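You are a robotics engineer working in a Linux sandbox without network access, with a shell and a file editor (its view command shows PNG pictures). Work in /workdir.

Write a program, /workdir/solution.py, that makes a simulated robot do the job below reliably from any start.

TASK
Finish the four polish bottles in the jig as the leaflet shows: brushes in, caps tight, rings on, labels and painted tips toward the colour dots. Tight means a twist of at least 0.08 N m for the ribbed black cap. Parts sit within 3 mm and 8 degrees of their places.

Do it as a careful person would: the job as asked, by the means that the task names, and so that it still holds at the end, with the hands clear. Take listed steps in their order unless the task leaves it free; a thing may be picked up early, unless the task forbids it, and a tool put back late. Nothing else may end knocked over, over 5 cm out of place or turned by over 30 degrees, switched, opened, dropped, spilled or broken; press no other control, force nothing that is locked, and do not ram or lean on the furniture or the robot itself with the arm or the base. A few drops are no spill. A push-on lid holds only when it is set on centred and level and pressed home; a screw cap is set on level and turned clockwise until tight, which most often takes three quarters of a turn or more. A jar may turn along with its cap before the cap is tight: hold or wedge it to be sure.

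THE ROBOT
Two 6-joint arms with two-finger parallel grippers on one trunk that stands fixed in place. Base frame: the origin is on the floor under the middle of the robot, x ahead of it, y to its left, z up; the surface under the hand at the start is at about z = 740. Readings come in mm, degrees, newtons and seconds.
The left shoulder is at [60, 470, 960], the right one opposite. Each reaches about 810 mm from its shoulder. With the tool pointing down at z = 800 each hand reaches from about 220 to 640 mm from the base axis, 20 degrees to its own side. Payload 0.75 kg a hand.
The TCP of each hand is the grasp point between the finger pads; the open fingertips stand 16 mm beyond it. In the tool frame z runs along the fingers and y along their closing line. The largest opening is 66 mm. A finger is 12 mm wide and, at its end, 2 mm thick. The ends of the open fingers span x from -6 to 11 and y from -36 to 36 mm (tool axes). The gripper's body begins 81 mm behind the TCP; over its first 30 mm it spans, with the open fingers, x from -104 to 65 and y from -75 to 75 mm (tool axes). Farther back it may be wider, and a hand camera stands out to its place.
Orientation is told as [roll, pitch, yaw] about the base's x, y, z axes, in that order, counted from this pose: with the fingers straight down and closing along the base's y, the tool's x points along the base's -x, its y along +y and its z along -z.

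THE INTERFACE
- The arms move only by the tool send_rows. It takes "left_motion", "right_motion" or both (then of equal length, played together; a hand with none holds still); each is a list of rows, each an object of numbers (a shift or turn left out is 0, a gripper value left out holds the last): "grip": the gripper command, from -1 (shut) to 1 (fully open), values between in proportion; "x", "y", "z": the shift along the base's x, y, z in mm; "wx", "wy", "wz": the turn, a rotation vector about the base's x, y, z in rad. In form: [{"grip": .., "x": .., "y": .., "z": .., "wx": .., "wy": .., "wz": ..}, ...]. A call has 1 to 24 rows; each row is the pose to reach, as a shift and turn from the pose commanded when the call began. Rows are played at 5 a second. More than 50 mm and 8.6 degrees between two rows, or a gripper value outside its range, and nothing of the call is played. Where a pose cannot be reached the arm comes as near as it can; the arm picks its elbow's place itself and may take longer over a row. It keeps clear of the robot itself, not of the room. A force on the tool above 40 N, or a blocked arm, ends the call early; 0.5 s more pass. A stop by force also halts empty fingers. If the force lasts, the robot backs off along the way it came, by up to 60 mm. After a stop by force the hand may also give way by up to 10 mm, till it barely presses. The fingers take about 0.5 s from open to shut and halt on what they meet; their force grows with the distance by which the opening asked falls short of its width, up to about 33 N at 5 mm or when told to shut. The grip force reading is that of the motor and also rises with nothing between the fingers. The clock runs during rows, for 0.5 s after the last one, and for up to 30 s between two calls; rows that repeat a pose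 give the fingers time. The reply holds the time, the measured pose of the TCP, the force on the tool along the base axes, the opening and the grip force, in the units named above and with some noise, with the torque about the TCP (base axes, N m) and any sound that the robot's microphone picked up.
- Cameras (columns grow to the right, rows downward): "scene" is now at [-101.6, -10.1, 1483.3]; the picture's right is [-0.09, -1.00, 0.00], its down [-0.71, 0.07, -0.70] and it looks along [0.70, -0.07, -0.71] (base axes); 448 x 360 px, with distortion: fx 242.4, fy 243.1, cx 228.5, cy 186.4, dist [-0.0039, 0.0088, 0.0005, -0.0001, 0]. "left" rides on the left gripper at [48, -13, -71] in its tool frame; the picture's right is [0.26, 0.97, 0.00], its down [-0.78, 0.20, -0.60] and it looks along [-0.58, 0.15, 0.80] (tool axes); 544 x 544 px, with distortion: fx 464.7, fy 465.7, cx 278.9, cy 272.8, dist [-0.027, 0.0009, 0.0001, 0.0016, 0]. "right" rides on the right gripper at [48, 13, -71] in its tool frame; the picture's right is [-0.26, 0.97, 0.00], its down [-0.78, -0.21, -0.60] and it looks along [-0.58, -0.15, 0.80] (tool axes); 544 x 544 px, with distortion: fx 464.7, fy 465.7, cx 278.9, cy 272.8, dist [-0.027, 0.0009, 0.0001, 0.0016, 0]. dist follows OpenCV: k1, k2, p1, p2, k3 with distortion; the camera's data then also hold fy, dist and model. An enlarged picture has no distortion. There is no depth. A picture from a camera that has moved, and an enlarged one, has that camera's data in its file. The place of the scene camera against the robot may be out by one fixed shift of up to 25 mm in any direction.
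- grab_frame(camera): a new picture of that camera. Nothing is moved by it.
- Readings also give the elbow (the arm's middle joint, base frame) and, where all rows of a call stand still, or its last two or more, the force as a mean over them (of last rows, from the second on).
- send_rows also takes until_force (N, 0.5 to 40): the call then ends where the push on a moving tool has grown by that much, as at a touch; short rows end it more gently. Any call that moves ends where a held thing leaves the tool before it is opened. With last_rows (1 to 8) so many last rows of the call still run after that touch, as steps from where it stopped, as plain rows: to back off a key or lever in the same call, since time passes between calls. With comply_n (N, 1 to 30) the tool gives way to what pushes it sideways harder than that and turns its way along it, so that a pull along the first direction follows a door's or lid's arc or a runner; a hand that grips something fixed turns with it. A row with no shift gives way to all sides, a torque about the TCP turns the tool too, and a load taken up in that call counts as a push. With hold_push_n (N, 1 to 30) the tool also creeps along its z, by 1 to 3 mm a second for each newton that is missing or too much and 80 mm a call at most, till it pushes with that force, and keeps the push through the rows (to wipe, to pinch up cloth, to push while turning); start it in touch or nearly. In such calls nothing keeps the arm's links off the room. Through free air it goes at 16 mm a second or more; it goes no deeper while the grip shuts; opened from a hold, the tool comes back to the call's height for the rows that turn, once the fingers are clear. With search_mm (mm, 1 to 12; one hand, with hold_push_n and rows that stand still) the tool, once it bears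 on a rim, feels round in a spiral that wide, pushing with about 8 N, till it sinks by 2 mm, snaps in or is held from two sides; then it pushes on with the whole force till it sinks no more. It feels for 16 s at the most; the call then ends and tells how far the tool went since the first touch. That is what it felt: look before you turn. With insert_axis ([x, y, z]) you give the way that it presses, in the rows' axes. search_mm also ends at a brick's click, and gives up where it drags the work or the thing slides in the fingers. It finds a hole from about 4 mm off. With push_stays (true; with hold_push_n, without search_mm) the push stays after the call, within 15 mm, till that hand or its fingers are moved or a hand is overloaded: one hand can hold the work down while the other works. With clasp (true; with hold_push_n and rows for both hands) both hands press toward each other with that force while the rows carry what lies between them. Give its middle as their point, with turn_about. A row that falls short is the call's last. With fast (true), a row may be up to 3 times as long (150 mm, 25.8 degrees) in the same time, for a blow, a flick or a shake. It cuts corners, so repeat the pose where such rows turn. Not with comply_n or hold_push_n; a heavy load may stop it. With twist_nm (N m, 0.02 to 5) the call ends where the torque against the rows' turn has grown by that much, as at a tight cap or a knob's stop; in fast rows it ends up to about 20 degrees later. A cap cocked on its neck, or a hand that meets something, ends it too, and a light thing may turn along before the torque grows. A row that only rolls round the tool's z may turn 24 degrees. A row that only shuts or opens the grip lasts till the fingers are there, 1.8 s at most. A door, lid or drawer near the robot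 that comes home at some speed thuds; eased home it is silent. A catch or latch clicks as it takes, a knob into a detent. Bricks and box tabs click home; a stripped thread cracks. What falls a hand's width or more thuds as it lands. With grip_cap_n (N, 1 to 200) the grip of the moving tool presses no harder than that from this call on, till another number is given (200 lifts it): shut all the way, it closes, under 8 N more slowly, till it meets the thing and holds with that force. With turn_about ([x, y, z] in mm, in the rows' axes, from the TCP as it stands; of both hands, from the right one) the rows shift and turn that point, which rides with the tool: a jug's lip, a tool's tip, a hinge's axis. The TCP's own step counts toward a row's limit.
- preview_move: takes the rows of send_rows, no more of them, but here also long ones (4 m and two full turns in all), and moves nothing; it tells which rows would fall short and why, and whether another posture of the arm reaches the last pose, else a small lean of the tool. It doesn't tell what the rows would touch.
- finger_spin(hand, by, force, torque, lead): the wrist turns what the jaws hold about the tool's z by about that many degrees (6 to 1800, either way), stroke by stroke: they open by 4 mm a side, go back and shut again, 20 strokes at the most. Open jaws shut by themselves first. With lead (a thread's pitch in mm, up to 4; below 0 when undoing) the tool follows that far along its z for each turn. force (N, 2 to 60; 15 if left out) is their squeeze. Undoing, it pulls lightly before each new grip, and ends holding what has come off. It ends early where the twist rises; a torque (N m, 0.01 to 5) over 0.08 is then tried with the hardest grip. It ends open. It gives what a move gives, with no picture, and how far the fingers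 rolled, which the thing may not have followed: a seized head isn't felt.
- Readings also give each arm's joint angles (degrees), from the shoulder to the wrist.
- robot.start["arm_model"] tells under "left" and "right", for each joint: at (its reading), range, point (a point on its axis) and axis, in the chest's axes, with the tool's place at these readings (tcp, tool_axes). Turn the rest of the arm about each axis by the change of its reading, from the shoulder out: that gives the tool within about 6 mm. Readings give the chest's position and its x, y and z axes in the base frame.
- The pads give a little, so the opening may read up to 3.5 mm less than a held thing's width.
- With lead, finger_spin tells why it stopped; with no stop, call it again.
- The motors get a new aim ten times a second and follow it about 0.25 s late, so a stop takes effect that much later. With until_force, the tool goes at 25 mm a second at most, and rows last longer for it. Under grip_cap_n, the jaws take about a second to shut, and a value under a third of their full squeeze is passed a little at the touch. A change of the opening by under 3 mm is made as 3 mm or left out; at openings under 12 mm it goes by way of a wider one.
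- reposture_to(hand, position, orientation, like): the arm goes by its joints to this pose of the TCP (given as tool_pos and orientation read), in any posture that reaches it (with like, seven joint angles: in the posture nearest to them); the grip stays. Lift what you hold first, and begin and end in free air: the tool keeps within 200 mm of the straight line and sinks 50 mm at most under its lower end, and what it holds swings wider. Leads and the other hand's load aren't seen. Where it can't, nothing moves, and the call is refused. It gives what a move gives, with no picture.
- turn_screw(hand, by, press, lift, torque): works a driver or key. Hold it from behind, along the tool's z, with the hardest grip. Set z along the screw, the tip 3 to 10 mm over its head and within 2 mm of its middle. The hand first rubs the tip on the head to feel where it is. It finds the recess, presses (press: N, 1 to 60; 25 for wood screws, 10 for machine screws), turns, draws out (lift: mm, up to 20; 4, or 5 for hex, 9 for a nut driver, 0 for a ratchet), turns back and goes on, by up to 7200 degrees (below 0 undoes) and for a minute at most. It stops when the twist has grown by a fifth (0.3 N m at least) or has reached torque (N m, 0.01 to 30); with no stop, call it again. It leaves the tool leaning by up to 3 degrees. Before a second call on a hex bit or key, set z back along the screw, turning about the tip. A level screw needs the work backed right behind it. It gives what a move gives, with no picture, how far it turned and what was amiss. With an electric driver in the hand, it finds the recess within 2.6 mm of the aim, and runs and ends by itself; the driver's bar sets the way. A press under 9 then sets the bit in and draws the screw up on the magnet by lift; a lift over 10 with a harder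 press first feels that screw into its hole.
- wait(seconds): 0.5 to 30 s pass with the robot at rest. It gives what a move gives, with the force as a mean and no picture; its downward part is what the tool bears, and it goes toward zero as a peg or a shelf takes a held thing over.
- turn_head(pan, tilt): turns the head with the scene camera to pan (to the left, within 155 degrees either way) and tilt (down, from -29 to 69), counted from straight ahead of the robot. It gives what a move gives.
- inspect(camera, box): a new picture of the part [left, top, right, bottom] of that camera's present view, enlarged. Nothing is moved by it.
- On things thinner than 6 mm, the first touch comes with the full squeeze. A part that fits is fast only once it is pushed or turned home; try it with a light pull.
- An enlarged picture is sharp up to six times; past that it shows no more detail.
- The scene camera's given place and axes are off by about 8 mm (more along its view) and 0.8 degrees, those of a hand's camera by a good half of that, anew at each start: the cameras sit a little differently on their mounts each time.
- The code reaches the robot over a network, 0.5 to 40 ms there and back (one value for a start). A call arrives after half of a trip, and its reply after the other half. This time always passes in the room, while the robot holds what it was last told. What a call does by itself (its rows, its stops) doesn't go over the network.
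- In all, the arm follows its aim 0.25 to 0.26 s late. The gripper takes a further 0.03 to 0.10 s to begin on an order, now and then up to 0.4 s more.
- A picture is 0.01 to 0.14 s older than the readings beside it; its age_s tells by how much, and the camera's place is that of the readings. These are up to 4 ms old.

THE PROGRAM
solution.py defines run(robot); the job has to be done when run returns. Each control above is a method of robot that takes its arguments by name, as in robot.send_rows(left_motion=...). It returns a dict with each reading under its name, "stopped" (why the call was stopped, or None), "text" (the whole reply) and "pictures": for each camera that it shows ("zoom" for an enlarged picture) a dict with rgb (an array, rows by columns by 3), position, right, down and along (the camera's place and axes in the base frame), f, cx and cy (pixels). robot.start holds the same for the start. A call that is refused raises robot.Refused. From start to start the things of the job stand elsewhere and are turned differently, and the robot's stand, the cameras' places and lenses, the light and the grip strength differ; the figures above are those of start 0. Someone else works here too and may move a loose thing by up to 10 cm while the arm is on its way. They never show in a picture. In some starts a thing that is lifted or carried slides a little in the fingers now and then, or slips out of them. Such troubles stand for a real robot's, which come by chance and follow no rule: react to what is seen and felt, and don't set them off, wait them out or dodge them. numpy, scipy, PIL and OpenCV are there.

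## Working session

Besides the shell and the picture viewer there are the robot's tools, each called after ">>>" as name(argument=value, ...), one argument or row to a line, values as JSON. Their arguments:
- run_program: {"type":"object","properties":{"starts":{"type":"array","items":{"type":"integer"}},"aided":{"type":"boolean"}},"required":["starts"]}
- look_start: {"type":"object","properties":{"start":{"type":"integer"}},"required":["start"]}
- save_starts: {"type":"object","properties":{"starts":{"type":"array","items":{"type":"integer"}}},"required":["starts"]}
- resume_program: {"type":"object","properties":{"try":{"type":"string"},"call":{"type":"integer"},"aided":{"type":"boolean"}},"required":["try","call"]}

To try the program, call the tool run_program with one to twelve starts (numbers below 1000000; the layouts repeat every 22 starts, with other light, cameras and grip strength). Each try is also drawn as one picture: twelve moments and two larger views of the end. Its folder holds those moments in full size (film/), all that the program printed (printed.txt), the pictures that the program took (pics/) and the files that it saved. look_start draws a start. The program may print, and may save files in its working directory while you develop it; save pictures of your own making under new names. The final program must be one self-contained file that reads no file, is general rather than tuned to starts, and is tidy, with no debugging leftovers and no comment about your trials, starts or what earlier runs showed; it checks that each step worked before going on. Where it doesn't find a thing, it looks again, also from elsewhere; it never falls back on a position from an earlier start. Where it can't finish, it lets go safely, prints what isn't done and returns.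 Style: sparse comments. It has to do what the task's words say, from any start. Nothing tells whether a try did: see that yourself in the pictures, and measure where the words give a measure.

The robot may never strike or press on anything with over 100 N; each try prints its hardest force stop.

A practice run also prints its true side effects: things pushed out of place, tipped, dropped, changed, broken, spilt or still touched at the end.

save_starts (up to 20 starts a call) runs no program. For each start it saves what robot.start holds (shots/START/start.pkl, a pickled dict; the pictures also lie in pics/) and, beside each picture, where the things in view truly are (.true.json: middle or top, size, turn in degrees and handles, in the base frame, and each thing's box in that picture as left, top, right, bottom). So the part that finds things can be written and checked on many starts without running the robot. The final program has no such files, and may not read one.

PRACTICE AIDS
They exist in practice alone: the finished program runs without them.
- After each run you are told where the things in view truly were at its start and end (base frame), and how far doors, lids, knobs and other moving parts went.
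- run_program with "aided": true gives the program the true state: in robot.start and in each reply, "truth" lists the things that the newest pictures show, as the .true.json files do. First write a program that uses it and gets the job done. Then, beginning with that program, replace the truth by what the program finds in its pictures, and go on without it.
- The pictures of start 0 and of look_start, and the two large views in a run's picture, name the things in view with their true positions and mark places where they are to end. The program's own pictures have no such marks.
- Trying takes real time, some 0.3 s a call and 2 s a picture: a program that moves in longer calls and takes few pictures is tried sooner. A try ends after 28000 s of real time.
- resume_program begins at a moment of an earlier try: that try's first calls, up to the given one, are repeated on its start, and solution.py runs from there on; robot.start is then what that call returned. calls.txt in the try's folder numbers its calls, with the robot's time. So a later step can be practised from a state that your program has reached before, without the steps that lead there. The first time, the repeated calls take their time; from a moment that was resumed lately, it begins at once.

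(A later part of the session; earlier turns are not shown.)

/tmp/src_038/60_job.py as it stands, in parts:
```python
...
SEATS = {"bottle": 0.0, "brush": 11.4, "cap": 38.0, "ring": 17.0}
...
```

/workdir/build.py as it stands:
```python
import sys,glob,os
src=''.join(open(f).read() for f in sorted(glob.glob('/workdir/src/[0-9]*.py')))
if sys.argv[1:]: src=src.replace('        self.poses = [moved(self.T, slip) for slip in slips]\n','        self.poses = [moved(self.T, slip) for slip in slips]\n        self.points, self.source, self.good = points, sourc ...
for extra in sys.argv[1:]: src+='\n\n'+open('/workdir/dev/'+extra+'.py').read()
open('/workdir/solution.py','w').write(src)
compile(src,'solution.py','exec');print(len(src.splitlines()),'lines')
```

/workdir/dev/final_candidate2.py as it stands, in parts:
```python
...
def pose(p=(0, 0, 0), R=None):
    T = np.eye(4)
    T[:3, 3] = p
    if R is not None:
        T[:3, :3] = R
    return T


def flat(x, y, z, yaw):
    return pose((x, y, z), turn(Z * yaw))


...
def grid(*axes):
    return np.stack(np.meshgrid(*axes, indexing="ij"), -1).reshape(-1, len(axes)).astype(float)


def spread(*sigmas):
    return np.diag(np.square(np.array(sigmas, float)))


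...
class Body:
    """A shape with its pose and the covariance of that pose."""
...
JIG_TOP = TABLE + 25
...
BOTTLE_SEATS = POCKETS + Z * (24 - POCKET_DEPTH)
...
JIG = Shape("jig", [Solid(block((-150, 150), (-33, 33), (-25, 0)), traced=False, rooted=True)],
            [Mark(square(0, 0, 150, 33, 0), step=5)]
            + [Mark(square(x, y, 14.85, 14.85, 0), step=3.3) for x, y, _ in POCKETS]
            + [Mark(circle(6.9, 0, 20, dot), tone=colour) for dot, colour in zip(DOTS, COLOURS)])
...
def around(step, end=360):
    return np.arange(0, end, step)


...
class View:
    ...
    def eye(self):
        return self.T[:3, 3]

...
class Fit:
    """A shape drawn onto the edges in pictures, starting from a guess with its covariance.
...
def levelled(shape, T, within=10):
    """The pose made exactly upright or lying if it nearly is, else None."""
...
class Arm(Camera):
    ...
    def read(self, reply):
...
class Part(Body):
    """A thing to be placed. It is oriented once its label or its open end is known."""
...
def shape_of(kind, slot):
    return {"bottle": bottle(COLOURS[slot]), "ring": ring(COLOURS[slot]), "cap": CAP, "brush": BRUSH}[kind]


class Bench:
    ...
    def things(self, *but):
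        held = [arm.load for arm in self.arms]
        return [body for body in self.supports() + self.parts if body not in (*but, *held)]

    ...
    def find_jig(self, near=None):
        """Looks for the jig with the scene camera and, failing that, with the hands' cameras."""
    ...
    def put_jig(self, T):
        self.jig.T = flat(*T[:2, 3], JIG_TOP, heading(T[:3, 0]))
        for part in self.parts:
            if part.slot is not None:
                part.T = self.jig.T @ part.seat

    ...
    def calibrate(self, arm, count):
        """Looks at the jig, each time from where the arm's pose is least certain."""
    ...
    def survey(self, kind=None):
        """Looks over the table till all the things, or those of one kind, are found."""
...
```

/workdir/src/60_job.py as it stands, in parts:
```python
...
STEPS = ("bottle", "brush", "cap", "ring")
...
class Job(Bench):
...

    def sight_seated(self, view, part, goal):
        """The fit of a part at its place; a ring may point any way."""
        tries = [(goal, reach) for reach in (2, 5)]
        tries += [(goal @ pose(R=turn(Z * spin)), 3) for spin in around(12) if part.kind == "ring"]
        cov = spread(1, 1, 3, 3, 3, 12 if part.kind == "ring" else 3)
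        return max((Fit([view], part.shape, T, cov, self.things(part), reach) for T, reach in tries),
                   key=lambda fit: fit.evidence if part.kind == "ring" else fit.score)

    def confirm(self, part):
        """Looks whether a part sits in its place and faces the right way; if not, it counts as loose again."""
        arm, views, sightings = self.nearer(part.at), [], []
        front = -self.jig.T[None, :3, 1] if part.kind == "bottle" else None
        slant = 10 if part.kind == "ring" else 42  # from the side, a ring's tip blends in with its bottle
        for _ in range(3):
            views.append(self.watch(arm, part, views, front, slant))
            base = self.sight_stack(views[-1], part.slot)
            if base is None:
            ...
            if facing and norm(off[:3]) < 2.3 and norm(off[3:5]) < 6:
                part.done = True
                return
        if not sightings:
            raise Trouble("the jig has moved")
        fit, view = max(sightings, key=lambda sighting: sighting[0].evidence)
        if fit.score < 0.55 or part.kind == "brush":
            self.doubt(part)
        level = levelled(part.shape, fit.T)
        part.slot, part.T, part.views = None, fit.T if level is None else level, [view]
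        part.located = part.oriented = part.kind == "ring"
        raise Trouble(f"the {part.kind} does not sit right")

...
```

```bash
cd /workdir && cat > /tmp/e.py <<'E'
p='/workdir/src/60_job.py'; s=open(p).read()
old=s[s.index('    def sight_seated('):s.index('    def confirm(')]
new='''    def sight_seated(self, view, part, goal):
        """The fit of a part at its place; a ring may point any way, or hang higher on the cap."""
        cov = spread(1, 1, 3, 3, 3, 12 if part.kind == "ring" else 3)
        fits = [Fit([view], part.shape, goal, cov, self.things(part), reach) for reach in (2, 5)]
        if part.kind != "ring":
            return max(fits, key=lambda fit: fit.score)
        rings = [Fit([view], part.shape, goal @ flat(0, 0, up, spin), cov, self.things(part), 3)
                 for up, spin in grid((0, 9, 18, 27), around(12))]
        seated, hanging = (max(group, key=lambda fit: fit.evidence) for group in (fits + rings[:30], rings[30:]))
        return hanging if hanging.evidence > seated.evidence + 5 else seated

'''
new='''    def sight_seated(self, view, part, goal):
        """The fit of a part at its place; a ring may point any way, or hang higher on the cap."""
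        def best(tries, worth):
            return max((Fit([view], part.shape, T, cov, self.things(part), reach) for T, reach in tries), key=worth)

        def spun(*heights):
            return [(goal @ flat(0, 0, up, spin), 3) for up, spin in grid(heights, around(12))]

        cov, plain = spread(1, 1, 3, 3, 3, 12 if part.kind == "ring" else 3), [(goal, 2), (goal, 5)]
        if part.kind != "ring":
            return best(plain, lambda fit: fit.score)
        seated, hanging = (best(tries, lambda fit: fit.evidence) for tries in (plain + spun(0), spun(9, 18, 27)))
        return hanging if hanging.evidence > seated.evidence + 5 else seated

'''
s=s.replace(old,new)
a='        level = levelled(part.shape, fit.T)\n        part.slot'
assert a in s
s=s.replace(a,'        level = levelled(part.shape, fit.T, 5)\n        part.slot')
open(p,'w').write(s)
E
python3 /tmp/e.py && cat > dev/hungrun.py <<'E'
def restore(robot):
    start = dict(robot.start)
    start['pictures'] = {c: robot.grab_frame(camera=c)['pictures'][c] for c in ('scene', 'left', 'right')}
    robot.start = start
    B = _Job(robot)
    B.jig = Body(JIG, flat(367, 14, JIG_TOP, -70))
    for kind, slot in [(k, s) for k in STEPS[:3] for s in range(4)] + [('ring', 1)]:
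        p = Part(shape_of(kind, slot), np.eye(4))
        p.slot, p.done, p.oriented = slot, kind != 'ring', True
        p.seat = pose(BOTTLE_SEATS[slot] + Z * (SEATS[kind] - 8 * (kind == 'cap')))
        B.parts.append(p)
    B.put_jig(B.jig.T)
    B.find_jig((367, 14))
    for arm in B.arms: B.calibrate(arm, 4)
    B.survey()
    return B
E
python3 build.py log trace hungrun; sed -n '/^class Proxy/,/^[a-z]/p' dev/log.py; python3 - <<'E'
import glob,os
ins=[l.split()[0] for l in open('/workdir/runs/054_start2032/calls.txt') if 'inspect' in l]
ns=sorted(int(os.path.basename(f).split('_')[0]) for f in glob.glob('/workdir/runs/054_start2032/pics/*_zoom.png'))
print(len(ins),len(ns),ins[ns.index(1337)],ins[ns.index(1305)])
E
```

```text
2574 lines
class Proxy:
    def __init__(s, robot):
        s.robot = robot; s.start = robot.start; s.Refused = robot.Refused; s.note(robot.start)
    def note(s, r):
        LOG['t'] = r.get('t', LOG['t'])
        if 'truth' in r: LOG['last'] = r['truth']
    def __getattr__(s, name):
        def call(**k):
            r = getattr(s.robot, name)(**k); LOG['n'] += 1; s.note(r)
            if name == 'send_rows': LOG.setdefault('moves', []).append((LOG['n'], {a: (b[-1] if a.endswith('motion') else b) for a, b in k.items()}, {a: b for a, b in r.items() if a not in ('pictures', 'text', 'truth')}))
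            if r.get('stopped'): say('stopped:', r['stopped'])
            for l in r.get('text', '').splitlines():
                if 'sound' in l.lower() or 'hear' in l.lower(): say('text:', l[:200])
            return r
        return call
_look = Camera.look
def look(self, *a, **k):
387 387 1272 1240
```

>>> resume_program(
  try="054_start2032",
  call=1272,
  aided=true,
)

```text
start 2032: the program ran to its end; ended at 2334 s after 259 calls; force stops 0; side effects: none; picture: runs/055_start2032/film.png
truly, at the start (base frame, mm): capping jig middle [553.0, 94.0, 752.0], turned -6.0 degrees; square pink bottle middle [606.0, 270.0, 772.0], turned -88.0 degrees; pink swatch ring middle [536.0, 343.0, 753.0], turned -88.0 degrees; square teal bottle middle [474.0, 265.0, 772.0], turned -88.0 degrees; bottle brush middle [543.0, -209.0, 778.0], turned -90.0 degrees; teal swatch ring middle [649.0, 369.0, 753.0], turned 86.0 degrees; square purple bottle middle [713.0, 203.0, 754.0], turned 27.0 degrees; bottle brush middle [609.0, -209.0, 778.0], turned -90.0 degrees; purple swatch ring middle [470.0, 341.0, 753.0], turned -88.0 degrees; square orange bottle middle [527.0, 252.0, 772.0], turned 153.0 degrees; bottle brush middle [675.0, -209.0, 778.0], turned -90.0 degrees; orange swatch ring middle [602.0, 314.0, 753.0], turned -78.0 degrees; ribbed black cap middle [546.0, -245.0, 758.0], turned 117.0 degrees; ribbed black cap middle [419.0, -273.0, 750.0], turned -175.0 degrees; ribbed black cap middle [543.0, -305.0, 758.0], turned 148.0 degrees; ribbed black cap middle [461.0, -360.0, 750.0], turned 52.0 degrees
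truly, at the end (base frame, mm): capping jig middle [367.0, 14.0, 752.0], turned -70.0 degrees; square pink bottle middle [332.0, 117.0, 773.0], turned -70.0 degrees; pink swatch ring middle [322.0, 114.0, 790.0], turned -70.0 degrees; square teal bottle middle [357.0, 49.0, 773.0], turned -71.0 degrees; teal swatch ring middle [347.0, 47.0, 790.0], turned -72.0 degrees; square purple bottle middle [382.0, -18.0, 773.0], turned -70.0 degrees; purple swatch ring middle [373.0, -21.0, 790.0], turned -70.0 degrees; square orange bottle middle [408.0, -86.0, 773.0], turned -69.0 degrees; orange swatch ring middle [398.0, -90.0, 790.0], turned -70.0 degrees; ribbed black cap middle [408.0, -86.0, 803.0], turned -162.0 degrees; ribbed black cap middle [332.0, 117.0, 803.0], turned -160.0 degrees; ribbed black cap middle [382.0, -18.0, 803.0], turned -70.0 degrees; ribbed black cap middle [357.0, 49.0, 803.0], turned -161.0 degrees; black powder jar middle [446.0, -490.0, 761.0], turned -90.0 degrees; purple powder jar middle [446.0, -555.0, 761.0], turned -90.0 degrees; yellow powder jar middle [511.0, -490.0, 761.0], turned -90.0 degrees
All four bottles are finished.
```

```bash
cd /workdir && ls runs/055_start2032 | grep -v state_ | tr '\n' ' '; grep -n -i "teal\|TROUBLE" runs/055_start2032/log.txt | cut -c1-230 | head -40
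```

```text
calls.txt film film.png log.pkl log.txt pics printed.txt solution.py 19:[84 2058s v26] TROUBLE advance ['ring', 1] the ring does not sit right
```

```bash
cd /workdir && sed -n 14,48p runs/055_start2032/log.txt | cut -c1-210
```

```text
[78 2044s v23] confirm OK pin-ring 0 [([322.0, 114.0, 790.0], -70.0, 0)] jig [([367.0, 14.0, 752.0], -70.0, 0)]
[78 2044s v23] == advance ['ring', 0] real 883
[80 2048s v24] sight_seated 0.81 n57 [ 0.5 -0.4 23.3 -2.4  9.7  0.4] 0.1 slant 13 true [np.float64(0.0)]
[82 2052s v25] sight_seated 0.88 n64 [ 0.7  0.8 27.4 -1.9  2.7  2.8] 0.1 slant 10 true [np.float64(0.0)]
[84 2058s v26] sight_seated 0.65 n49 [ 1.1 -0.3 23.7 -3.9  9.   5. ] 0.7 slant 59 true [np.float64(0.0)]
[84 2058s v26] TROUBLE advance ['ring', 1] the ring does not sit right
[84 2058s v26] == advance ['ring', 1] real 893
[88 2066s v28] find_jig (366.1,15.2,765.0) yaw -70 tilt 0.0 remote 10 [([367.0, 14.0, 752.0], -70.0, 0)]
[88 2066s v28] == recover [] real 895
[88 2066s v28] plan tea-ring left final True cost 0.5 w 28.0 open 44 tilt 0/0 to (356.4,49.9,790.0) yaw -70 tilt 0.0
[97 2080s v29] grasp tea-ring (355.7,49.0,815.2) yaw -66 tilt 0.9 opening 27.0 held [-0.65  0.   -2.91]
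[100 2085s v30] sight_load 0.81 n89 [-1.1  0.1  1.2  0.7 10.6  3.2] SLID 
[102 2087s v31] sight_load 0.82 n89 [-0.1 -0.1  0.  -0.3  0.4  0.2] 
[109 2097s v31] lower short 36.2 miss [ -2.5   0.2 -36.2   0.6   0.5  -0.1] F [-2.0, 3.3, 10.4]
[114 2102s v31] rock False
[117 2105s v31] lower short 29.0 miss [ -2.3  -0.2 -29.   -0.1   0.5  -0.3] F [-5.6, 8.0, 11.8]
[122 2111s v31] rock False
[123 2111s v31] lower short 28.8 miss [ -2.7  -0.  -28.8  -0.1   0.1  -0.1] F [-1.0, 0.6, 13.7]
[128 2117s v31] rock False
[129 2118s v31] lower short 28.7 miss [ -2.8  -0.1 -28.7   0.1   0.   -0.2] F [0.8, -4.1, 13.7]
[135 2126s v32] sight_seated 0.68 n31 [ 0.   1.   0.6  0.3  0.4 -2.3] 0.8 slant 10 true [np.float64(-2.0)]
[135 2126s v32] confirm OK tea-ring 1 [([347.0, 47.0, 790.0], -72.0, 0)] jig [([367.0, 14.0, 752.0], -70.0, 0)]
[135 2126s v32] == advance ['ring', 1] real 931
[139 2136s v34] locate pur-ring (478.9,345.5,754.2) yaw -87 tilt 0.1 views 2 oriented True [([469.0, 344.0, 753.0], -87.0, 0)]
[139 2136s v34] plan pur-ring left final True cost 1.6 w 28.0 open 44 tilt 0/0 to (381.3,-17.1,790.0) yaw -70 tilt 0.0
[148 2154s v35] grasp pur-ring (479.3,346.1,754.3) yaw -87 tilt 0.3 opening 27.0 held [0.16 0.   0.89]
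[151 2159s v36] sight_load 0.91 n101 [ 0.3  0.  -0.5  0.3  0.1 -0.4] 
[157 2170s v36] settle 5 [-2.7  1.8 -0.6  0.4 -0.  -0.1]
[160 2173s v36] lower short 37.1 miss [ -2.9  -0.6 -37.1   0.4   0.4  -0.1] F [-9.1, 13.0, 3.7]
[165 2179s v36] rock False
[166 2180s v36] lower short 36.6 miss [ -3.1   0.6 -36.6   0.6   0.4   0.3] F [6.4, -8.1, 9.0]
[171 2186s v36] rock False
[172 2186s v36] lower short 36.6 miss [ -2.5  -0.5 -36.6   0.2   0.1  -0. ] F [-9.4, 13.4, 5.1]
[177 2192s v36] rock False
[178 2193s v36] lower short 34.7 miss [ -2.7  -0.3 -34.7   0.2   0.1   0.1] F [1.7, -3.1, 7.1]
```

```bash
cd /workdir && python3 build.py && cp solution.py dev/final_candidate3.py && md5sum solution.py && awk 'length>120' solution.py | wc -l && diff dev/final_candidate2.py solution.py; grep -n -i "truth\|open(\|pickle\|debug" solution.py
```

```text
2416 lines
1e4162d61b49106fc2de77c36e3bca73  solution.py
0
2166,2171c2166,2177
<         """The fit of a part at its place; a ring may point any way."""
<         tries = [(goal, reach) for reach in (2, 5)]
<         tries += [(goal @ pose(R=turn(Z * spin)), 3) for spin in around(12) if part.kind == "ring"]
<         cov = spread(1, 1, 3, 3, 3, 12 if part.kind == "ring" else 3)
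<         return max((Fit([view], part.shape, T, cov, self.things(part), reach) for T, reach in tries),
<                    key=lambda fit: fit.evidence if part.kind == "ring" else fit.score)
---
>         """The fit of a part at its place; a ring may point any way, or hang higher on the cap."""
>         def best(tries, worth):
>             return max((Fit([view], part.shape, T, cov, self.things(part), reach) for T, reach in tries), key=worth)
> 
>         def spun(*heights):
>             return [(goal @ flat(0, 0, up, spin), 3) for up, spin in grid(heights, around(12))]
> 
>         cov, plain = spread(1, 1, 3, 3, 3, 12 if part.kind == "ring" else 3), [(goal, 2), (goal, 5)]
>         if part.kind != "ring":
>             return best(plain, lambda fit: fit.score)
>         seated, hanging = (best(tries, lambda fit: fit.evidence) for tries in (plain + spun(0), spun(9, 18, 27)))
>         return hanging if hanging.evidence > seated.evidence + 5 else seated
2200c2206
<         level = levelled(part.shape, fit.T)
---
>         level = levelled(part.shape, fit.T, 5)
```

>>> run_program(
  starts=[2033,2034,2035,2036,2037,2038,2039,2040,2041,2042,2043,2054],
)

```text
start 2033: the program ran to its end; ended at 1970 s after 1290 calls; force stops 0; side effects: none; picture: runs/056_start2033/film.png
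truly, at the start (base frame, mm): capping jig middle [555.0, -5.0, 752.0], turned -131.0 degrees; square pink bottle middle [592.0, 262.0, 772.0], turned 151.0 degrees; bottle brush middle [477.0, -209.0, 778.0], turned -90.0 degrees; pink swatch ring middle [542.0, 348.0, 753.0], turned -90.0 degrees; square teal bottle middle [478.0, 315.0, 772.0], turned -142.0 degrees; bottle brush middle [543.0, -209.0, 778.0], turned -90.0 degrees; teal swatch ring middle [682.0, 376.0, 753.0], turned 150.0 degrees; square purple bottle middle [644.0, 192.0, 754.0], turned 175.0 degrees; bottle brush middle [609.0, -209.0, 778.0], turned -90.0 degrees; purple swatch ring middle [528.0, 392.0, 751.0], turned -94.0 degrees; square orange bottle middle [543.0, 272.0, 772.0], turned -90.0 degrees; bottle brush middle [675.0, -209.0, 778.0], turned -90.0 degrees; orange swatch ring middle [599.0, 331.0, 753.0], turned -172.0 degrees; ribbed black cap middle [520.0, -306.0, 758.0], turned 51.0 degrees; ribbed black cap middle [368.0, -200.0, 750.0], turned 169.0 degrees; ribbed black cap middle [609.0, -281.0, 766.0], turned -90.0 degrees
truly, at the end (base frame, mm): capping jig middle [352.0, -20.0, 752.0], turned -116.0 degrees; square pink bottle middle [402.0, 76.0, 773.0], turned -116.0 degrees; pink swatch ring middle [393.0, 80.0, 790.0], turned -117.0 degrees; square teal bottle middle [370.0, 10.0, 773.0], turned -116.0 degrees; teal swatch ring middle [360.0, 14.0, 790.0], turned -116.0 degrees; square purple bottle middle [338.0, -53.0, 773.0], turned -116.0 degrees; purple swatch ring middle [329.0, -48.0, 790.0], turned -116.0 degrees; square orange bottle middle [307.0, -118.0, 773.0], turned -116.0 degrees; orange swatch ring middle [297.0, -112.0, 790.0], turned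 -116.0 degrees; ribbed black cap middle [338.0, -53.0, 803.0], turned -57.0 degrees; ribbed black cap middle [370.0, 10.0, 803.0], turned -73.0 degrees; ribbed black cap middle [307.0, -118.0, 803.0], turned 91.0 degrees; ribbed black cap middle [402.0, 76.0, 803.0], turned 12.0 degrees; black powder jar middle [446.0, -490.0, 761.0], turned -90.0 degrees; purple powder jar middle [446.0, -555.0, 761.0], turned -90.0 degrees; yellow powder jar middle [511.0, -490.0, 761.0], turned -90.0 degrees
All four bottles are finished.

start 2034: the program ran to its end; ended at 2231 s after 1408 calls; force stops 0; side effects: none; picture: runs/056_start2034/film.png
truly, at the start (base frame, mm): capping jig middle [537.0, -16.0, 752.0], turned 148.0 degrees; square pink bottle middle [639.0, 297.0, 772.0], turned -146.0 degrees; bottle brush middle [472.0, -207.0, 778.0], turned -89.0 degrees; pink swatch ring middle [515.0, 402.0, 747.0], turned -175.0 degrees; square teal bottle middle [454.0, 199.0, 754.0], turned -127.0 degrees; bottle brush middle [538.0, -206.0, 778.0], turned -89.0 degrees; teal swatch ring middle [716.0, 375.0, 751.0], turned 164.0 degrees; square purple bottle middle [704.0, 254.0, 772.0], turned -42.0 degrees; bottle brush middle [604.0, -205.0, 778.0], turned -89.0 degrees; purple swatch ring middle [542.0, 337.0, 753.0], turned 170.0 degrees; square orange bottle middle [477.0, 344.0, 772.0], turned -84.0 degrees; bottle brush middle [670.0, -204.0, 778.0], turned -89.0 degrees; orange swatch ring middle [534.0, 235.0, 754.0], turned 143.0 degrees; ribbed black cap middle [459.0, -288.0, 758.0], turned -102.0 degrees; ribbed black cap middle [539.0, -278.0, 766.0], turned -89.0 degrees; ribbed black cap middle [605.0, -277.0, 766.0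], turned -89.0 degrees
truly, at the end (base frame, mm): capping jig middle [353.0, 18.0, 752.0], turned 114.0 degrees; square pink bottle middle [395.0, -82.0, 773.0], turned 114.0 degrees; pink swatch ring middle [406.0, -79.0, 790.0], turned 113.0 degrees; square teal bottle middle [365.0, -16.0, 773.0], turned 114.0 degrees; teal swatch ring middle [374.0, -12.0, 790.0], turned 114.0 degrees; square purple bottle middle [334.0, 49.0, 773.0], turned 114.0 degrees; purple swatch ring middle [343.0, 53.0, 790.0], turned 115.0 degrees; square orange bottle middle [305.0, 115.0, 773.0], turned 114.0 degrees; orange swatch ring middle [314.0, 120.0, 790.0], turned 115.0 degrees; ribbed black cap middle [395.0, -82.0, 803.0], turned -49.0 degrees; ribbed black cap middle [334.0, 49.0, 803.0], turned -48.0 degrees; ribbed black cap middle [305.0, 115.0, 803.0], turned -50.0 degrees; ribbed black cap middle [365.0, -16.0, 803.0], turned -65.0 degrees; black powder jar middle [446.0, -490.0, 761.0], turned -90.0 degrees; purple powder jar middle [446.0, -555.0, 761.0], turned -90.0 degrees; yellow powder jar middle [511.0, -490.0, 761.0], turned -90.0 degrees
All four bottles are finished.

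start 2035: the program ran to its end; ended at 2101 s after 1346 calls; force stops 0; side effects: none; picture: runs/056_start2035/film.png
truly, at the start (base frame, mm): capping jig middle [553.0, 71.0, 752.0], turned 142.0 degrees; square pink bottle middle [609.0, 272.0, 772.0], turned -90.0 degrees; pink swatch ring middle [542.0, 348.0, 753.0], turned -90.0 degrees; square teal bottle middle [524.0, 195.0, 754.0], turned 41.0 degrees; teal swatch ring middle [690.0, 397.0, 748.0], turned -135.0 degrees; square purple bottle middle [675.0, 272.0, 772.0], turned -90.0 degrees; bottle brush middle [609.0, -209.0, 778.0], turned -90.0 degrees; purple swatch ring middle [476.0, 348.0, 753.0], turned -90.0 degrees; square orange bottle middle [607.0, 206.0, 754.0], turned 29.0 degrees; bottle brush middle [675.0, -209.0, 778.0], turned -90.0 degrees; orange swatch ring middle [615.0, 380.0, 753.0], turned 90.0 degrees; ribbed black cap middle [416.0, -152.0, 750.0], turned 165.0 degrees; ribbed black cap middle [541.0, -147.0, 750.0], turned 118.0 degrees; ribbed black cap middle [510.0, -238.0, 758.0], turned 72.0 degrees; ribbed black cap middle [536.0, -363.0, 750.0], turned 110.0 degrees; brush board middle [576.0, -245.0, 765.0], turned -90.0 degrees
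truly, at the end (base frame, mm): capping jig middle [366.0, 52.0, 752.0], turned 116.0 degrees; square pink bottle middle [410.0, -46.0, 773.0], turned 115.0 degrees; pink swatch ring middle [420.0, -41.0, 790.0], turned 115.0 degrees; square teal bottle middle [379.0, 19.0, 773.0], turned 115.0 degrees; teal swatch ring middle [389.0, 24.0, 790.0], turned 116.0 degrees; square purple bottle middle [348.0, 84.0, 773.0], turned 116.0 degrees; purple swatch ring middle [358.0, 89.0, 790.0], turned 116.0 degrees; square orange bottle middle [316.0, 149.0, 773.0], turned 116.0 degrees; orange swatch ring middle [327.0, 154.0, 790.0], turned 116.0 degrees; ribbed black cap middle [410.0, -46.0, 803.0], turned 95.0 degrees; ribbed black cap middle [316.0, 149.0, 803.0], turned -34.0 degrees; ribbed black cap middle [348.0, 84.0, 803.0], turned -80.0 degrees; ribbed black cap middle [379.0, 19.0, 803.0], turned -140.0 degrees; black powder jar middle [446.0, -490.0, 761.0], turned -90.0 degrees; purple powder jar middle [446.0, -555.0, 761.0], turned -90.0 degrees; yellow powder jar middle [511.0, -490.0, 761.0], turned -90.0 degrees
All four bottles are finished.

start 2036: the program ran to its end; ended at 2131 s after 1397 calls; force stops 0; side effects: none; picture: runs/056_start2036/film.png
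truly, at the start (base frame, mm): capping jig middle [552.0, 1.0, 752.0], turned 83.0 degrees; square pink bottle middle [609.0, 272.0, 772.0], turned -90.0 degrees; pink swatch ring middle [542.0, 348.0, 753.0], turned -90.0 degrees; square teal bottle middle [599.0, 192.0, 754.0], turned 112.0 degrees; bottle brush middle [543.0, -209.0, 778.0], turned -90.0 degrees; teal swatch ring middle [674.0, 360.0, 753.0], turned -99.0 degrees; square purple bottle middle [619.0, 423.0, 754.0], turned -116.0 degrees; bottle brush middle [609.0, -209.0, 778.0], turned -90.0 degrees; purple swatch ring middle [476.0, 348.0, 753.0], turned -90.0 degrees; square orange bottle middle [675.0, 259.0, 772.0], turned -25.0 degrees; bottle brush middle [675.0, -209.0, 778.0], turned -90.0 degrees; orange swatch ring middle [608.0, 348.0, 753.0], turned -90.0 degrees; ribbed black cap middle [477.0, -281.0, 766.0], turned -90.0 degrees; ribbed black cap middle [432.0, -308.0, 755.0], turned -145.0 degrees; ribbed black cap middle [549.0, -334.0, 750.0], turned -94.0 degrees; ribbed black cap middle [527.0, -257.0, 758.0], turned 134.0 degrees
truly, at the end (base frame, mm): capping jig middle [331.0, -7.0, 752.0], turned 83.0 degrees; square pink bottle middle [315.0, -113.0, 773.0], turned 83.0 degrees; pink swatch ring middle [326.0, -114.0, 790.0], turned 84.0 degrees; square teal bottle middle [323.0, -42.0, 773.0], turned 83.0 degrees; teal swatch ring middle [333.0, -42.0, 790.0], turned 83.0 degrees; square purple bottle middle [331.0, 30.0, 773.0], turned 83.0 degrees; purple swatch ring middle [342.0, 28.0, 790.0], turned 84.0 degrees; square orange bottle middle [340.0, 101.0, 773.0], turned 83.0 degrees; orange swatch ring middle [351.0, 100.0, 790.0], turned 83.0 degrees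; ribbed black cap middle [315.0, -113.0, 803.0], turned -83.0 degrees; ribbed black cap middle [340.0, 101.0, 803.0], turned -48.0 degrees; ribbed black cap middle [323.0, -42.0, 803.0], turned -78.0 degrees; ribbed black cap middle [331.0, 30.0, 803.0], turned -81.0 degrees; black powder jar middle [446.0, -490.0, 761.0], turned -90.0 degrees; purple powder jar middle [446.0, -555.0, 761.0], turned -90.0 degrees; yellow powder jar middle [511.0, -490.0, 761.0], turned -90.0 degrees
All four bottles are finished.

start 2037: the program ran to its end; ended at 2142 s after 1408 calls; force stops 0; side effects: none; picture: runs/056_start2037/film.png
truly, at the start (base frame, mm): capping jig middle [524.0, 127.0, 752.0], turned -9.0 degrees; square pink bottle middle [584.0, 202.0, 754.0], turned 125.0 degrees; pink swatch ring middle [542.0, 348.0, 753.0], turned -90.0 degrees; square teal bottle middle [538.0, 288.0, 772.0], turned 167.0 degrees; teal swatch ring middle [717.0, 377.0, 751.0], turned 170.0 degrees; square purple bottle middle [682.0, 202.0, 754.0], turned -84.0 degrees; bottle brush middle [609.0, -209.0, 778.0], turned -90.0 degrees; purple swatch ring middle [645.0, 363.0, 753.0], turned -40.0 degrees; square orange bottle middle [499.0, 219.0, 768.0], turned 140.0 degrees; bottle brush middle [675.0, -209.0, 778.0], turned -90.0 degrees; orange swatch ring middle [569.0, 396.0, 750.0], turned -89.0 degrees; ribbed black cap middle [477.0, -79.0, 750.0], turned 69.0 degrees; ribbed black cap middle [523.0, -243.0, 758.0], turned 173.0 degrees; ribbed black cap middle [509.0, -295.0, 758.0], turned 45.0 degrees; ribbed black cap middle [675.0, -281.0, 766.0], turned -90.0 degrees; bottle board middle [576.0, 310.0, 744.0], turned -90.0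 degrees
truly, at the end (base frame, mm): capping jig middle [326.0, 6.0, 752.0], turned 84.0 degrees; square pink bottle middle [311.0, -101.0, 773.0], turned 83.0 degrees; pink swatch ring middle [322.0, -102.0, 790.0], turned 83.0 degrees; square teal bottle middle [319.0, -29.0, 773.0], turned 84.0 degrees; teal swatch ring middle [330.0, -31.0, 790.0], turned 83.0 degrees; square purple bottle middle [327.0, 43.0, 773.0], turned 84.0 degrees; purple swatch ring middle [337.0, 42.0, 790.0], turned 84.0 degrees; square orange bottle middle [335.0, 114.0, 773.0], turned 84.0 degrees; orange swatch ring middle [346.0, 114.0, 790.0], turned 84.0 degrees; ribbed black cap middle [327.0, 43.0, 803.0], turned 138.0 degrees; ribbed black cap middle [319.0, -29.0, 803.0], turned -51.0 degrees; ribbed black cap middle [311.0, -101.0, 803.0], turned -53.0 degrees; ribbed black cap middle [335.0, 114.0, 803.0], turned -38.0 degrees; black powder jar middle [446.0, -490.0, 761.0], turned -90.0 degrees; purple powder jar middle [446.0, -555.0, 761.0], turned -90.0 degrees; yellow powder jar middle [511.0, -490.0, 761.0], turned -90.0 degrees
All four bottles are finished.

start 2038: the program ran to its end; ended at 2022 s after 1302 calls; force stops 0; side effects: none; picture: runs/056_start2038/film.png
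truly, at the start (base frame, mm): capping jig middle [528.0, -9.0, 752.0], turned 99.0 degrees; square pink bottle middle [609.0, 272.0, 772.0], turned -90.0 degrees; pink swatch ring middle [542.0, 348.0, 753.0], turned -90.0 degrees; square teal bottle middle [582.0, 197.0, 754.0], turned -173.0 degrees; bottle brush middle [543.0, -209.0, 778.0], turned -90.0 degrees; teal swatch ring middle [674.0, 348.0, 753.0], turned -90.0 degrees; square purple bottle middle [706.0, 198.0, 754.0], turned 117.0 degrees; bottle brush middle [609.0, -209.0, 778.0], turned -90.0 degrees; purple swatch ring middle [476.0, 348.0, 753.0], turned -90.0 degrees; square orange bottle middle [523.0, 283.0, 772.0], turned -179.0 degrees; bottle brush middle [675.0, -209.0, 778.0], turned -90.0 degrees; orange swatch ring middle [608.0, 348.0, 753.0], turned -90.0 degrees; ribbed black cap middle [473.0, -330.0, 754.0], turned -16.0 degrees; ribbed black cap middle [524.0, -274.0, 758.0], turned 37.0 degrees; ribbed black cap middle [609.0, -281.0, 766.0], turned -90.0 degrees; ribbed black cap middle [675.0, -281.0, 766.0], turned -90.0 degrees
truly, at the end (base frame, mm): capping jig middle [351.0, 4.0, 752.0], turned 108.0 degrees; square pink bottle middle [383.0, -99.0, 773.0], turned 108.0 degrees; pink swatch ring middle [394.0, -96.0, 790.0], turned 109.0 degrees; square teal bottle middle [359.0, -31.0, 773.0], turned 108.0 degrees; teal swatch ring middle [370.0, -28.0, 790.0], turned 109.0 degrees; square purple bottle middle [337.0, 38.0, 773.0], turned 108.0 degrees; purple swatch ring middle [347.0, 41.0, 790.0], turned 108.0 degrees; square orange bottle middle [315.0, 106.0, 773.0], turned 108.0 degrees; orange swatch ring middle [325.0, 109.0, 790.0], turned 108.0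 degrees; ribbed black cap middle [383.0, -99.0, 803.0], turned -161.0 degrees; ribbed black cap middle [359.0, -31.0, 803.0], turned -81.0 degrees; ribbed black cap middle [337.0, 38.0, 803.0], turned -40.0 degrees; ribbed black cap middle [315.0, 106.0, 803.0], turned 15.0 degrees; black powder jar middle [446.0, -490.0, 761.0], turned -90.0 degrees; purple powder jar middle [446.0, -555.0, 761.0], turned -90.0 degrees; yellow powder jar middle [511.0, -490.0, 761.0], turned -90.0 degrees
All four bottles are finished.

start 2039: the program ran to its end; ended at 2103 s after 1335 calls; force stops 0; side effects: none; picture: runs/056_start2039/film.png
truly, at the start (base frame, mm): capping jig middle [532.0, 67.0, 752.0], turned 42.0 degrees; square pink bottle middle [649.0, 202.0, 754.0], turned -71.0 degrees; pink swatch ring middle [542.0, 348.0, 753.0], turned -90.0 degrees; square teal bottle middle [493.0, 257.0, 772.0], turned -142.0 degrees; teal swatch ring middle [668.0, 397.0, 748.0], turned 177.0 degrees; square purple bottle middle [703.0, 288.0, 772.0], turned -120.0 degrees; purple swatch ring middle [477.0, 343.0, 753.0], turned 26.0 degrees; square orange bottle middle [563.0, 263.0, 772.0], turned 79.0 degrees; orange swatch ring middle [625.0, 326.0, 753.0], turned -17.0 degrees; ribbed black cap middle [434.0, -180.0, 756.0], turned 140.0 degrees; ribbed black cap middle [550.0, -302.0, 758.0], turned 94.0 degrees; ribbed black cap middle [501.0, -279.0, 758.0], turned 46.0 degrees; ribbed black cap middle [515.0, -234.0, 758.0], turned 85.0 degrees; purple powder jar middle [446.0, -555.0, 761.0], turned -90.0 degrees; beige powder jar middle [511.0, -555.0, 761.0], turned -90.0 degrees; black powder jar middle [446.0, -490.0, 761.0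], turned -90.0 degrees
truly, at the end (base frame, mm): capping jig middle [340.0, -10.0, 752.0], turned 74.0 degrees; square pink bottle middle [307.0, -113.0, 773.0], turned 74.0 degrees; pink swatch ring middle [318.0, -116.0, 790.0], turned 73.0 degrees; square teal bottle middle [327.0, -43.0, 773.0], turned 74.0 degrees; teal swatch ring middle [338.0, -46.0, 790.0], turned 74.0 degrees; square purple bottle middle [347.0, 26.0, 773.0], turned 74.0 degrees; purple swatch ring middle [356.0, 24.0, 790.0], turned 74.0 degrees; square orange bottle middle [367.0, 94.0, 773.0], turned 73.0 degrees; orange swatch ring middle [377.0, 91.0, 790.0], turned 74.0 degrees; ribbed black cap middle [307.0, -113.0, 803.0], turned 89.0 degrees; ribbed black cap middle [367.0, 94.0, 803.0], turned -45.0 degrees; ribbed black cap middle [327.0, -43.0, 803.0], turned -16.0 degrees; ribbed black cap middle [347.0, 26.0, 803.0], turned -43.0 degrees; black powder jar middle [446.0, -490.0, 761.0], turned -90.0 degrees; purple powder jar middle [446.0, -555.0, 761.0], turned -90.0 degrees; yellow powder jar middle [511.0, -490.0, 761.0], turned -90.0 degrees
All four bottles are finished.

start 2040: the program ran to its end; ended at 2052 s after 1339 calls; force stops 0; side effects: none; picture: runs/056_start2040/film.png
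truly, at the start (base frame, mm): capping jig middle [547.0, -53.0, 752.0], turned -168.0 degrees; square pink bottle middle [606.0, 262.0, 772.0], turned -65.0 degrees; bottle brush middle [477.0, -209.0, 778.0], turned -90.0 degrees; pink swatch ring middle [542.0, 348.0, 753.0], turned -90.0 degrees; square teal bottle middle [496.0, 250.0, 772.0], turned -130.0 degrees; bottle brush middle [543.0, -209.0, 778.0], turned -90.0 degrees; teal swatch ring middle [723.0, 341.0, 748.0], turned 55.0 degrees; square purple bottle middle [675.0, 272.0, 772.0], turned -90.0 degrees; bottle brush middle [609.0, -209.0, 778.0], turned -90.0 degrees; purple swatch ring middle [476.0, 348.0, 753.0], turned -90.0 degrees; square orange bottle middle [543.0, 272.0, 772.0], turned -90.0 degrees; bottle brush middle [675.0, -209.0, 778.0], turned -90.0 degrees; orange swatch ring middle [628.0, 363.0, 753.0], turned -39.0 degrees; ribbed black cap middle [418.0, -286.0, 750.0], turned 171.0 degrees; ribbed black cap middle [523.0, -376.0, 750.0], turned 90.0 degrees; ribbed black cap middle [469.0, -368.0, 750.0], turned 73.0 degrees
truly, at the end (base frame, mm): capping jig middle [356.0, -19.0, 752.0], turned -116.0 degrees; square pink bottle middle [405.0, 77.0, 773.0], turned -116.0 degrees; pink swatch ring middle [394.0, 82.0, 790.0], turned -116.0 degrees; square teal bottle middle [375.0, 12.0, 773.0], turned -116.0 degrees; teal swatch ring middle [366.0, 18.0, 790.0], turned -116.0 degrees; square purple bottle middle [343.0, -52.0, 773.0], turned -116.0 degrees; purple swatch ring middle [334.0, -48.0, 790.0], turned -114.0 degrees; square orange bottle middle [312.0, -118.0, 773.0], turned -116.0 degrees; orange swatch ring middle [302.0, -114.0, 790.0], turned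 -115.0 degrees; ribbed black cap middle [405.0, 77.0, 803.0], turned -55.0 degrees; ribbed black cap middle [343.0, -52.0, 803.0], turned -116.0 degrees; ribbed black cap middle [375.0, 12.0, 803.0], turned 30.0 degrees; ribbed black cap middle [312.0, -118.0, 803.0], turned 135.0 degrees; black powder jar middle [446.0, -490.0, 761.0], turned -90.0 degrees; purple powder jar middle [446.0, -555.0, 761.0], turned -90.0 degrees; yellow powder jar middle [511.0, -490.0, 761.0], turned -90.0 degrees
All four bottles are finished.

start 2041: the program ran to its end; ended at 1905 s after 1246 calls; force stops 0; side effects: none; picture: runs/056_start2041/film.png
truly, at the start (base frame, mm): capping jig middle [567.0, 20.0, 752.0], turned 147.0 degrees; square pink bottle middle [670.0, 274.0, 772.0], turned -5.0 degrees; bottle brush middle [477.0, -209.0, 778.0], turned -90.0 degrees; pink swatch ring middle [590.0, 391.0, 751.0], turned -93.0 degrees; square teal bottle middle [610.0, 263.0, 772.0], turned -131.0 degrees; bottle brush middle [543.0, -209.0, 778.0], turned -90.0 degrees; teal swatch ring middle [707.0, 363.0, 756.0], turned -80.0 degrees; square purple bottle middle [561.0, 199.0, 754.0], turned -174.0 degrees; bottle brush middle [609.0, -209.0, 778.0], turned -90.0 degrees; purple swatch ring middle [525.0, 323.0, 753.0], turned 109.0 degrees; square orange bottle middle [502.0, 241.0, 772.0], turned -173.0 degrees; bottle brush middle [675.0, -209.0, 778.0], turned -90.0 degrees; orange swatch ring middle [608.0, 348.0, 753.0], turned -90.0 degrees; ribbed black cap middle [458.0, -292.0, 758.0], turned 135.0 degrees; ribbed black cap middle [508.0, -178.0, 758.0], turned -66.0 degrees; ribbed black cap middle [609.0, -281.0, 766.0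], turned -90.0 degrees
truly, at the end (base frame, mm): capping jig middle [340.0, 21.0, 752.0], turned 111.0 degrees; square pink bottle middle [376.0, -81.0, 773.0], turned 111.0 degrees; pink swatch ring middle [386.0, -77.0, 790.0], turned 111.0 degrees; square teal bottle middle [350.0, -13.0, 773.0], turned 111.0 degrees; teal swatch ring middle [361.0, -10.0, 790.0], turned 111.0 degrees; square purple bottle middle [325.0, 53.0, 773.0], turned 111.0 degrees; purple swatch ring middle [336.0, 57.0, 790.0], turned 111.0 degrees; square orange bottle middle [298.0, 121.0, 773.0], turned 111.0 degrees; orange swatch ring middle [307.0, 126.0, 790.0], turned 111.0 degrees; ribbed black cap middle [376.0, -81.0, 803.0], turned 126.0 degrees; ribbed black cap middle [350.0, -13.0, 803.0], turned -34.0 degrees; ribbed black cap middle [325.0, 53.0, 803.0], turned -39.0 degrees; ribbed black cap middle [298.0, 121.0, 803.0], turned -38.0 degrees; black powder jar middle [446.0, -490.0, 761.0], turned -90.0 degrees; purple powder jar middle [446.0, -555.0, 761.0], turned -90.0 degrees; yellow powder jar middle [511.0, -490.0, 761.0], turned -90.0 degrees
All four bottles are finished.

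start 2042: the program ran to its end; ended at 2193 s after 1411 calls; force stops 0; side effects: none; picture: runs/056_start2042/film.png
truly, at the start (base frame, mm): capping jig middle [593.0, 189.0, 752.0], turned 2.0 degrees; square pink bottle middle [630.0, 441.0, 768.0], turned 135.0 degrees; pink swatch ring middle [551.0, 429.0, 750.0], turned 93.0 degrees; square teal bottle middle [607.0, 335.0, 772.0], turned -121.0 degrees; teal swatch ring middle [659.0, 356.0, 753.0], turned 3.0 degrees; square purple bottle middle [734.0, 281.0, 772.0], turned -21.0 degrees; purple swatch ring middle [530.0, 382.0, 753.0], turned -87.0 degrees; square orange bottle middle [625.0, 277.0, 772.0], turned 97.0 degrees; orange swatch ring middle [530.0, 329.0, 753.0], turned -65.0 degrees; ribbed black cap middle [518.0, -121.0, 757.0], turned 118.0 degrees; ribbed black cap middle [564.0, -251.0, 758.0], turned 156.0 degrees; ribbed black cap middle [465.0, -244.0, 750.0], turned -159.0 degrees; ribbed black cap middle [551.0, -194.0, 758.0], turned 104.0 degrees; purple powder jar middle [496.0, -505.0, 761.0], turned -90.0 degrees; silver glitter pot middle [501.0, -715.0, 753.0], turned -90.0 degrees; black powder jar middle [496.0, -440.0, 761.0], turned -90.0 degrees
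truly, at the end (base frame, mm): capping jig middle [348.0, -20.0, 752.0], turned 78.0 degrees; square pink bottle middle [323.0, -125.0, 773.0], turned 78.0 degrees; pink swatch ring middle [334.0, -128.0, 790.0], turned 79.0 degrees; square teal bottle middle [338.0, -54.0, 773.0], turned 78.0 degrees; teal swatch ring middle [349.0, -56.0, 790.0], turned 79.0 degrees; square purple bottle middle [352.0, 17.0, 773.0], turned 78.0 degrees; purple swatch ring middle [362.0, 13.0, 790.0], turned 76.0 degrees; square orange bottle middle [367.0, 87.0, 773.0], turned 81.0 degrees; orange swatch ring middle [377.0, 86.0, 790.0], turned 79.0 degrees; ribbed black cap middle [352.0, 17.0, 803.0], turned -138.0 degrees; ribbed black cap middle [338.0, -54.0, 803.0], turned -51.0 degrees; ribbed black cap middle [323.0, -125.0, 803.0], turned -178.0 degrees; ribbed black cap middle [367.0, 87.0, 803.0], turned 6.0 degrees; black powder jar middle [496.0, -440.0, 761.0], turned -90.0 degrees; purple powder jar middle [496.0, -505.0, 761.0], turned -90.0 degrees; yellow powder jar middle [561.0, -440.0, 761.0], turned -90.0 degrees
All four bottles are finished.

start 2043: the program ran to its end; ended at 2252 s after 1505 calls; force stops 0; side effects: none; picture: runs/056_start2043/film.png
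truly, at the start (base frame, mm): capping jig middle [541.0, 1.0, 752.0], turned 71.0 degrees; square pink bottle middle [598.0, 199.0, 754.0], turned 97.0 degrees; bottle brush middle [477.0, -209.0, 778.0], turned -90.0 degrees; pink swatch ring middle [545.0, 367.0, 753.0], turned -152.0 degrees; square teal bottle middle [626.0, 445.0, 754.0], turned -11.0 degrees; bottle brush middle [543.0, -209.0, 778.0], turned -90.0 degrees; teal swatch ring middle [674.0, 348.0, 753.0], turned -90.0 degrees; square purple bottle middle [675.0, 272.0, 772.0], turned -90.0 degrees; bottle brush middle [609.0, -209.0, 778.0], turned -90.0 degrees; purple swatch ring middle [476.0, 348.0, 753.0], turned -90.0 degrees; square orange bottle middle [543.0, 272.0, 772.0], turned -90.0 degrees; bottle brush middle [675.0, -209.0, 778.0], turned -90.0 degrees; orange swatch ring middle [604.0, 331.0, 753.0], turned -180.0 degrees; ribbed black cap middle [499.0, -306.0, 758.0], turned 36.0 degrees; ribbed black cap middle [477.0, -176.0, 758.0], turned 16.0 degrees; ribbed black cap middle [550.0, -265.0, 758.0], turned 60.0 degrees
truly, at the end (base frame, mm): capping jig middle [353.0, -25.0, 752.0], turned 74.0 degrees; square pink bottle middle [320.0, -127.0, 773.0], turned 74.0 degrees; pink swatch ring middle [331.0, -129.0, 790.0], turned 76.0 degrees; square teal bottle middle [340.0, -58.0, 773.0], turned 74.0 degrees; teal swatch ring middle [350.0, -61.0, 790.0], turned 74.0 degrees; square purple bottle middle [360.0, 11.0, 773.0], turned 76.0 degrees; purple swatch ring middle [370.0, 8.0, 790.0], turned 74.0 degrees; square orange bottle middle [380.0, 80.0, 773.0], turned 74.0 degrees; orange swatch ring middle [391.0, 77.0, 790.0], turned 74.0 degrees; ribbed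 black cap middle [340.0, -58.0, 803.0], turned 150.0 degrees; ribbed black cap middle [360.0, 11.0, 803.0], turned -85.0 degrees; ribbed black cap middle [380.0, 80.0, 803.0], turned -102.0 degrees; ribbed black cap middle [320.0, -127.0, 803.0], turned -164.0 degrees; black powder jar middle [446.0, -490.0, 761.0], turned -90.0 degrees; purple powder jar middle [446.0, -555.0, 761.0], turned -90.0 degrees; yellow powder jar middle [511.0, -490.0, 761.0], turned -90.0 degrees
All four bottles are finished.

start 2054: the program ran to its end; ended at 2256 s after 1493 calls; force stops 0; side effects: none; picture: runs/056_start2054/film.png
truly, at the start (base frame, mm): capping jig middle [553.0, 94.0, 752.0], turned -6.0 degrees; square pink bottle middle [606.0, 269.0, 772.0], turned -88.0 degrees; pink swatch ring middle [536.0, 343.0, 753.0], turned -88.0 degrees; square teal bottle middle [474.0, 265.0, 772.0], turned -88.0 degrees; bottle brush middle [543.0, -209.0, 778.0], turned -90.0 degrees; teal swatch ring middle [649.0, 369.0, 753.0], turned 86.0 degrees; square purple bottle middle [713.0, 203.0, 754.0], turned 27.0 degrees; bottle brush middle [609.0, -209.0, 778.0], turned -90.0 degrees; purple swatch ring middle [470.0, 341.0, 753.0], turned -88.0 degrees; square orange bottle middle [527.0, 252.0, 772.0], turned 153.0 degrees; bottle brush middle [675.0, -209.0, 778.0], turned -90.0 degrees; orange swatch ring middle [603.0, 314.0, 753.0], turned -78.0 degrees; ribbed black cap middle [546.0, -245.0, 758.0], turned 117.0 degrees; ribbed black cap middle [419.0, -273.0, 750.0], turned -175.0 degrees; ribbed black cap middle [543.0, -305.0, 758.0], turned 148.0 degrees; ribbed black cap middle [461.0, -360.0, 750.0], turned 52.0 degrees
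truly, at the end (base frame, mm): capping jig middle [337.0, -2.0, 752.0], turned -76.0 degrees; square pink bottle middle [315.0, 105.0, 773.0], turned -76.0 degrees; pink swatch ring middle [304.0, 102.0, 790.0], turned -77.0 degrees; square teal bottle middle [332.0, 35.0, 773.0], turned -76.0 degrees; teal swatch ring middle [321.0, 33.0, 790.0], turned -76.0 degrees; square purple bottle middle [348.0, -36.0, 773.0], turned -76.0 degrees; purple swatch ring middle [338.0, -40.0, 790.0], turned -77.0 degrees; square orange bottle middle [366.0, -106.0, 773.0], turned -76.0 degrees; orange swatch ring middle [357.0, -109.0, 790.0], turned -77.0 degrees; ribbed black cap middle [366.0, -106.0, 803.0], turned -71.0 degrees; ribbed black cap middle [315.0, 105.0, 803.0], turned -106.0 degrees; ribbed black cap middle [348.0, -36.0, 803.0], turned -67.0 degrees; ribbed black cap middle [332.0, 35.0, 803.0], turned 113.0 degrees; black powder jar middle [446.0, -490.0, 761.0], turned -90.0 degrees; purple powder jar middle [446.0, -555.0, 761.0], turned -90.0 degrees; yellow powder jar middle [511.0, -490.0, 761.0], turned -90.0 degrees
All four bottles are finished.
```

```bash
cd /workdir && md5sum solution.py dev/final_candidate3.py && ls -d runs/056_* && for d in runs/056_*; do echo "== $d"; cat $d/printed.txt | tail -5; wc -l $d/calls.txt; ls $d/pics | grep -c png; done
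```

```text
1e4162d61b49106fc2de77c36e3bca73  solution.py
1e4162d61b49106fc2de77c36e3bca73  dev/final_candidate3.py
runs/056_start2033
runs/056_start2034
runs/056_start2035
runs/056_start2036
runs/056_start2037
runs/056_start2038
runs/056_start2039
runs/056_start2040
runs/056_start2041
runs/056_start2042
runs/056_start2043
runs/056_start2054
== runs/056_start2033
All four bottles are finished.
1290 runs/056_start2033/calls.txt
133
== runs/056_start2034
All four bottles are finished.
1408 runs/056_start2034/calls.txt
185
== runs/056_start2035
All four bottles are finished.
1346 runs/056_start2035/calls.txt
136
== runs/056_start2036
All four bottles are finished.
1397 runs/056_start2036/calls.txt
150
== runs/056_start2037
All four bottles are finished.
1408 runs/056_start2037/calls.txt
151
== runs/056_start2038
All four bottles are finished.
1302 runs/056_start2038/calls.txt
132
== runs/056_start2039
All four bottles are finished.
1335 runs/056_start2039/calls.txt
139
== runs/056_start2040
All four bottles are finished.
1339 runs/056_start2040/calls.txt
130
== runs/056_start2041
All four bottles are finished.
1246 runs/056_start2041/calls.txt
140
== runs/056_start2042
All four bottles are finished.
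1411 runs/056_start2042/calls.txt
176
== runs/056_start2043
All four bottles are finished.
1505 runs/056_start2043/calls.txt
157
== runs/056_start2054
All four bottles are finished.
1493 runs/056_start2054/calls.txt
163
```

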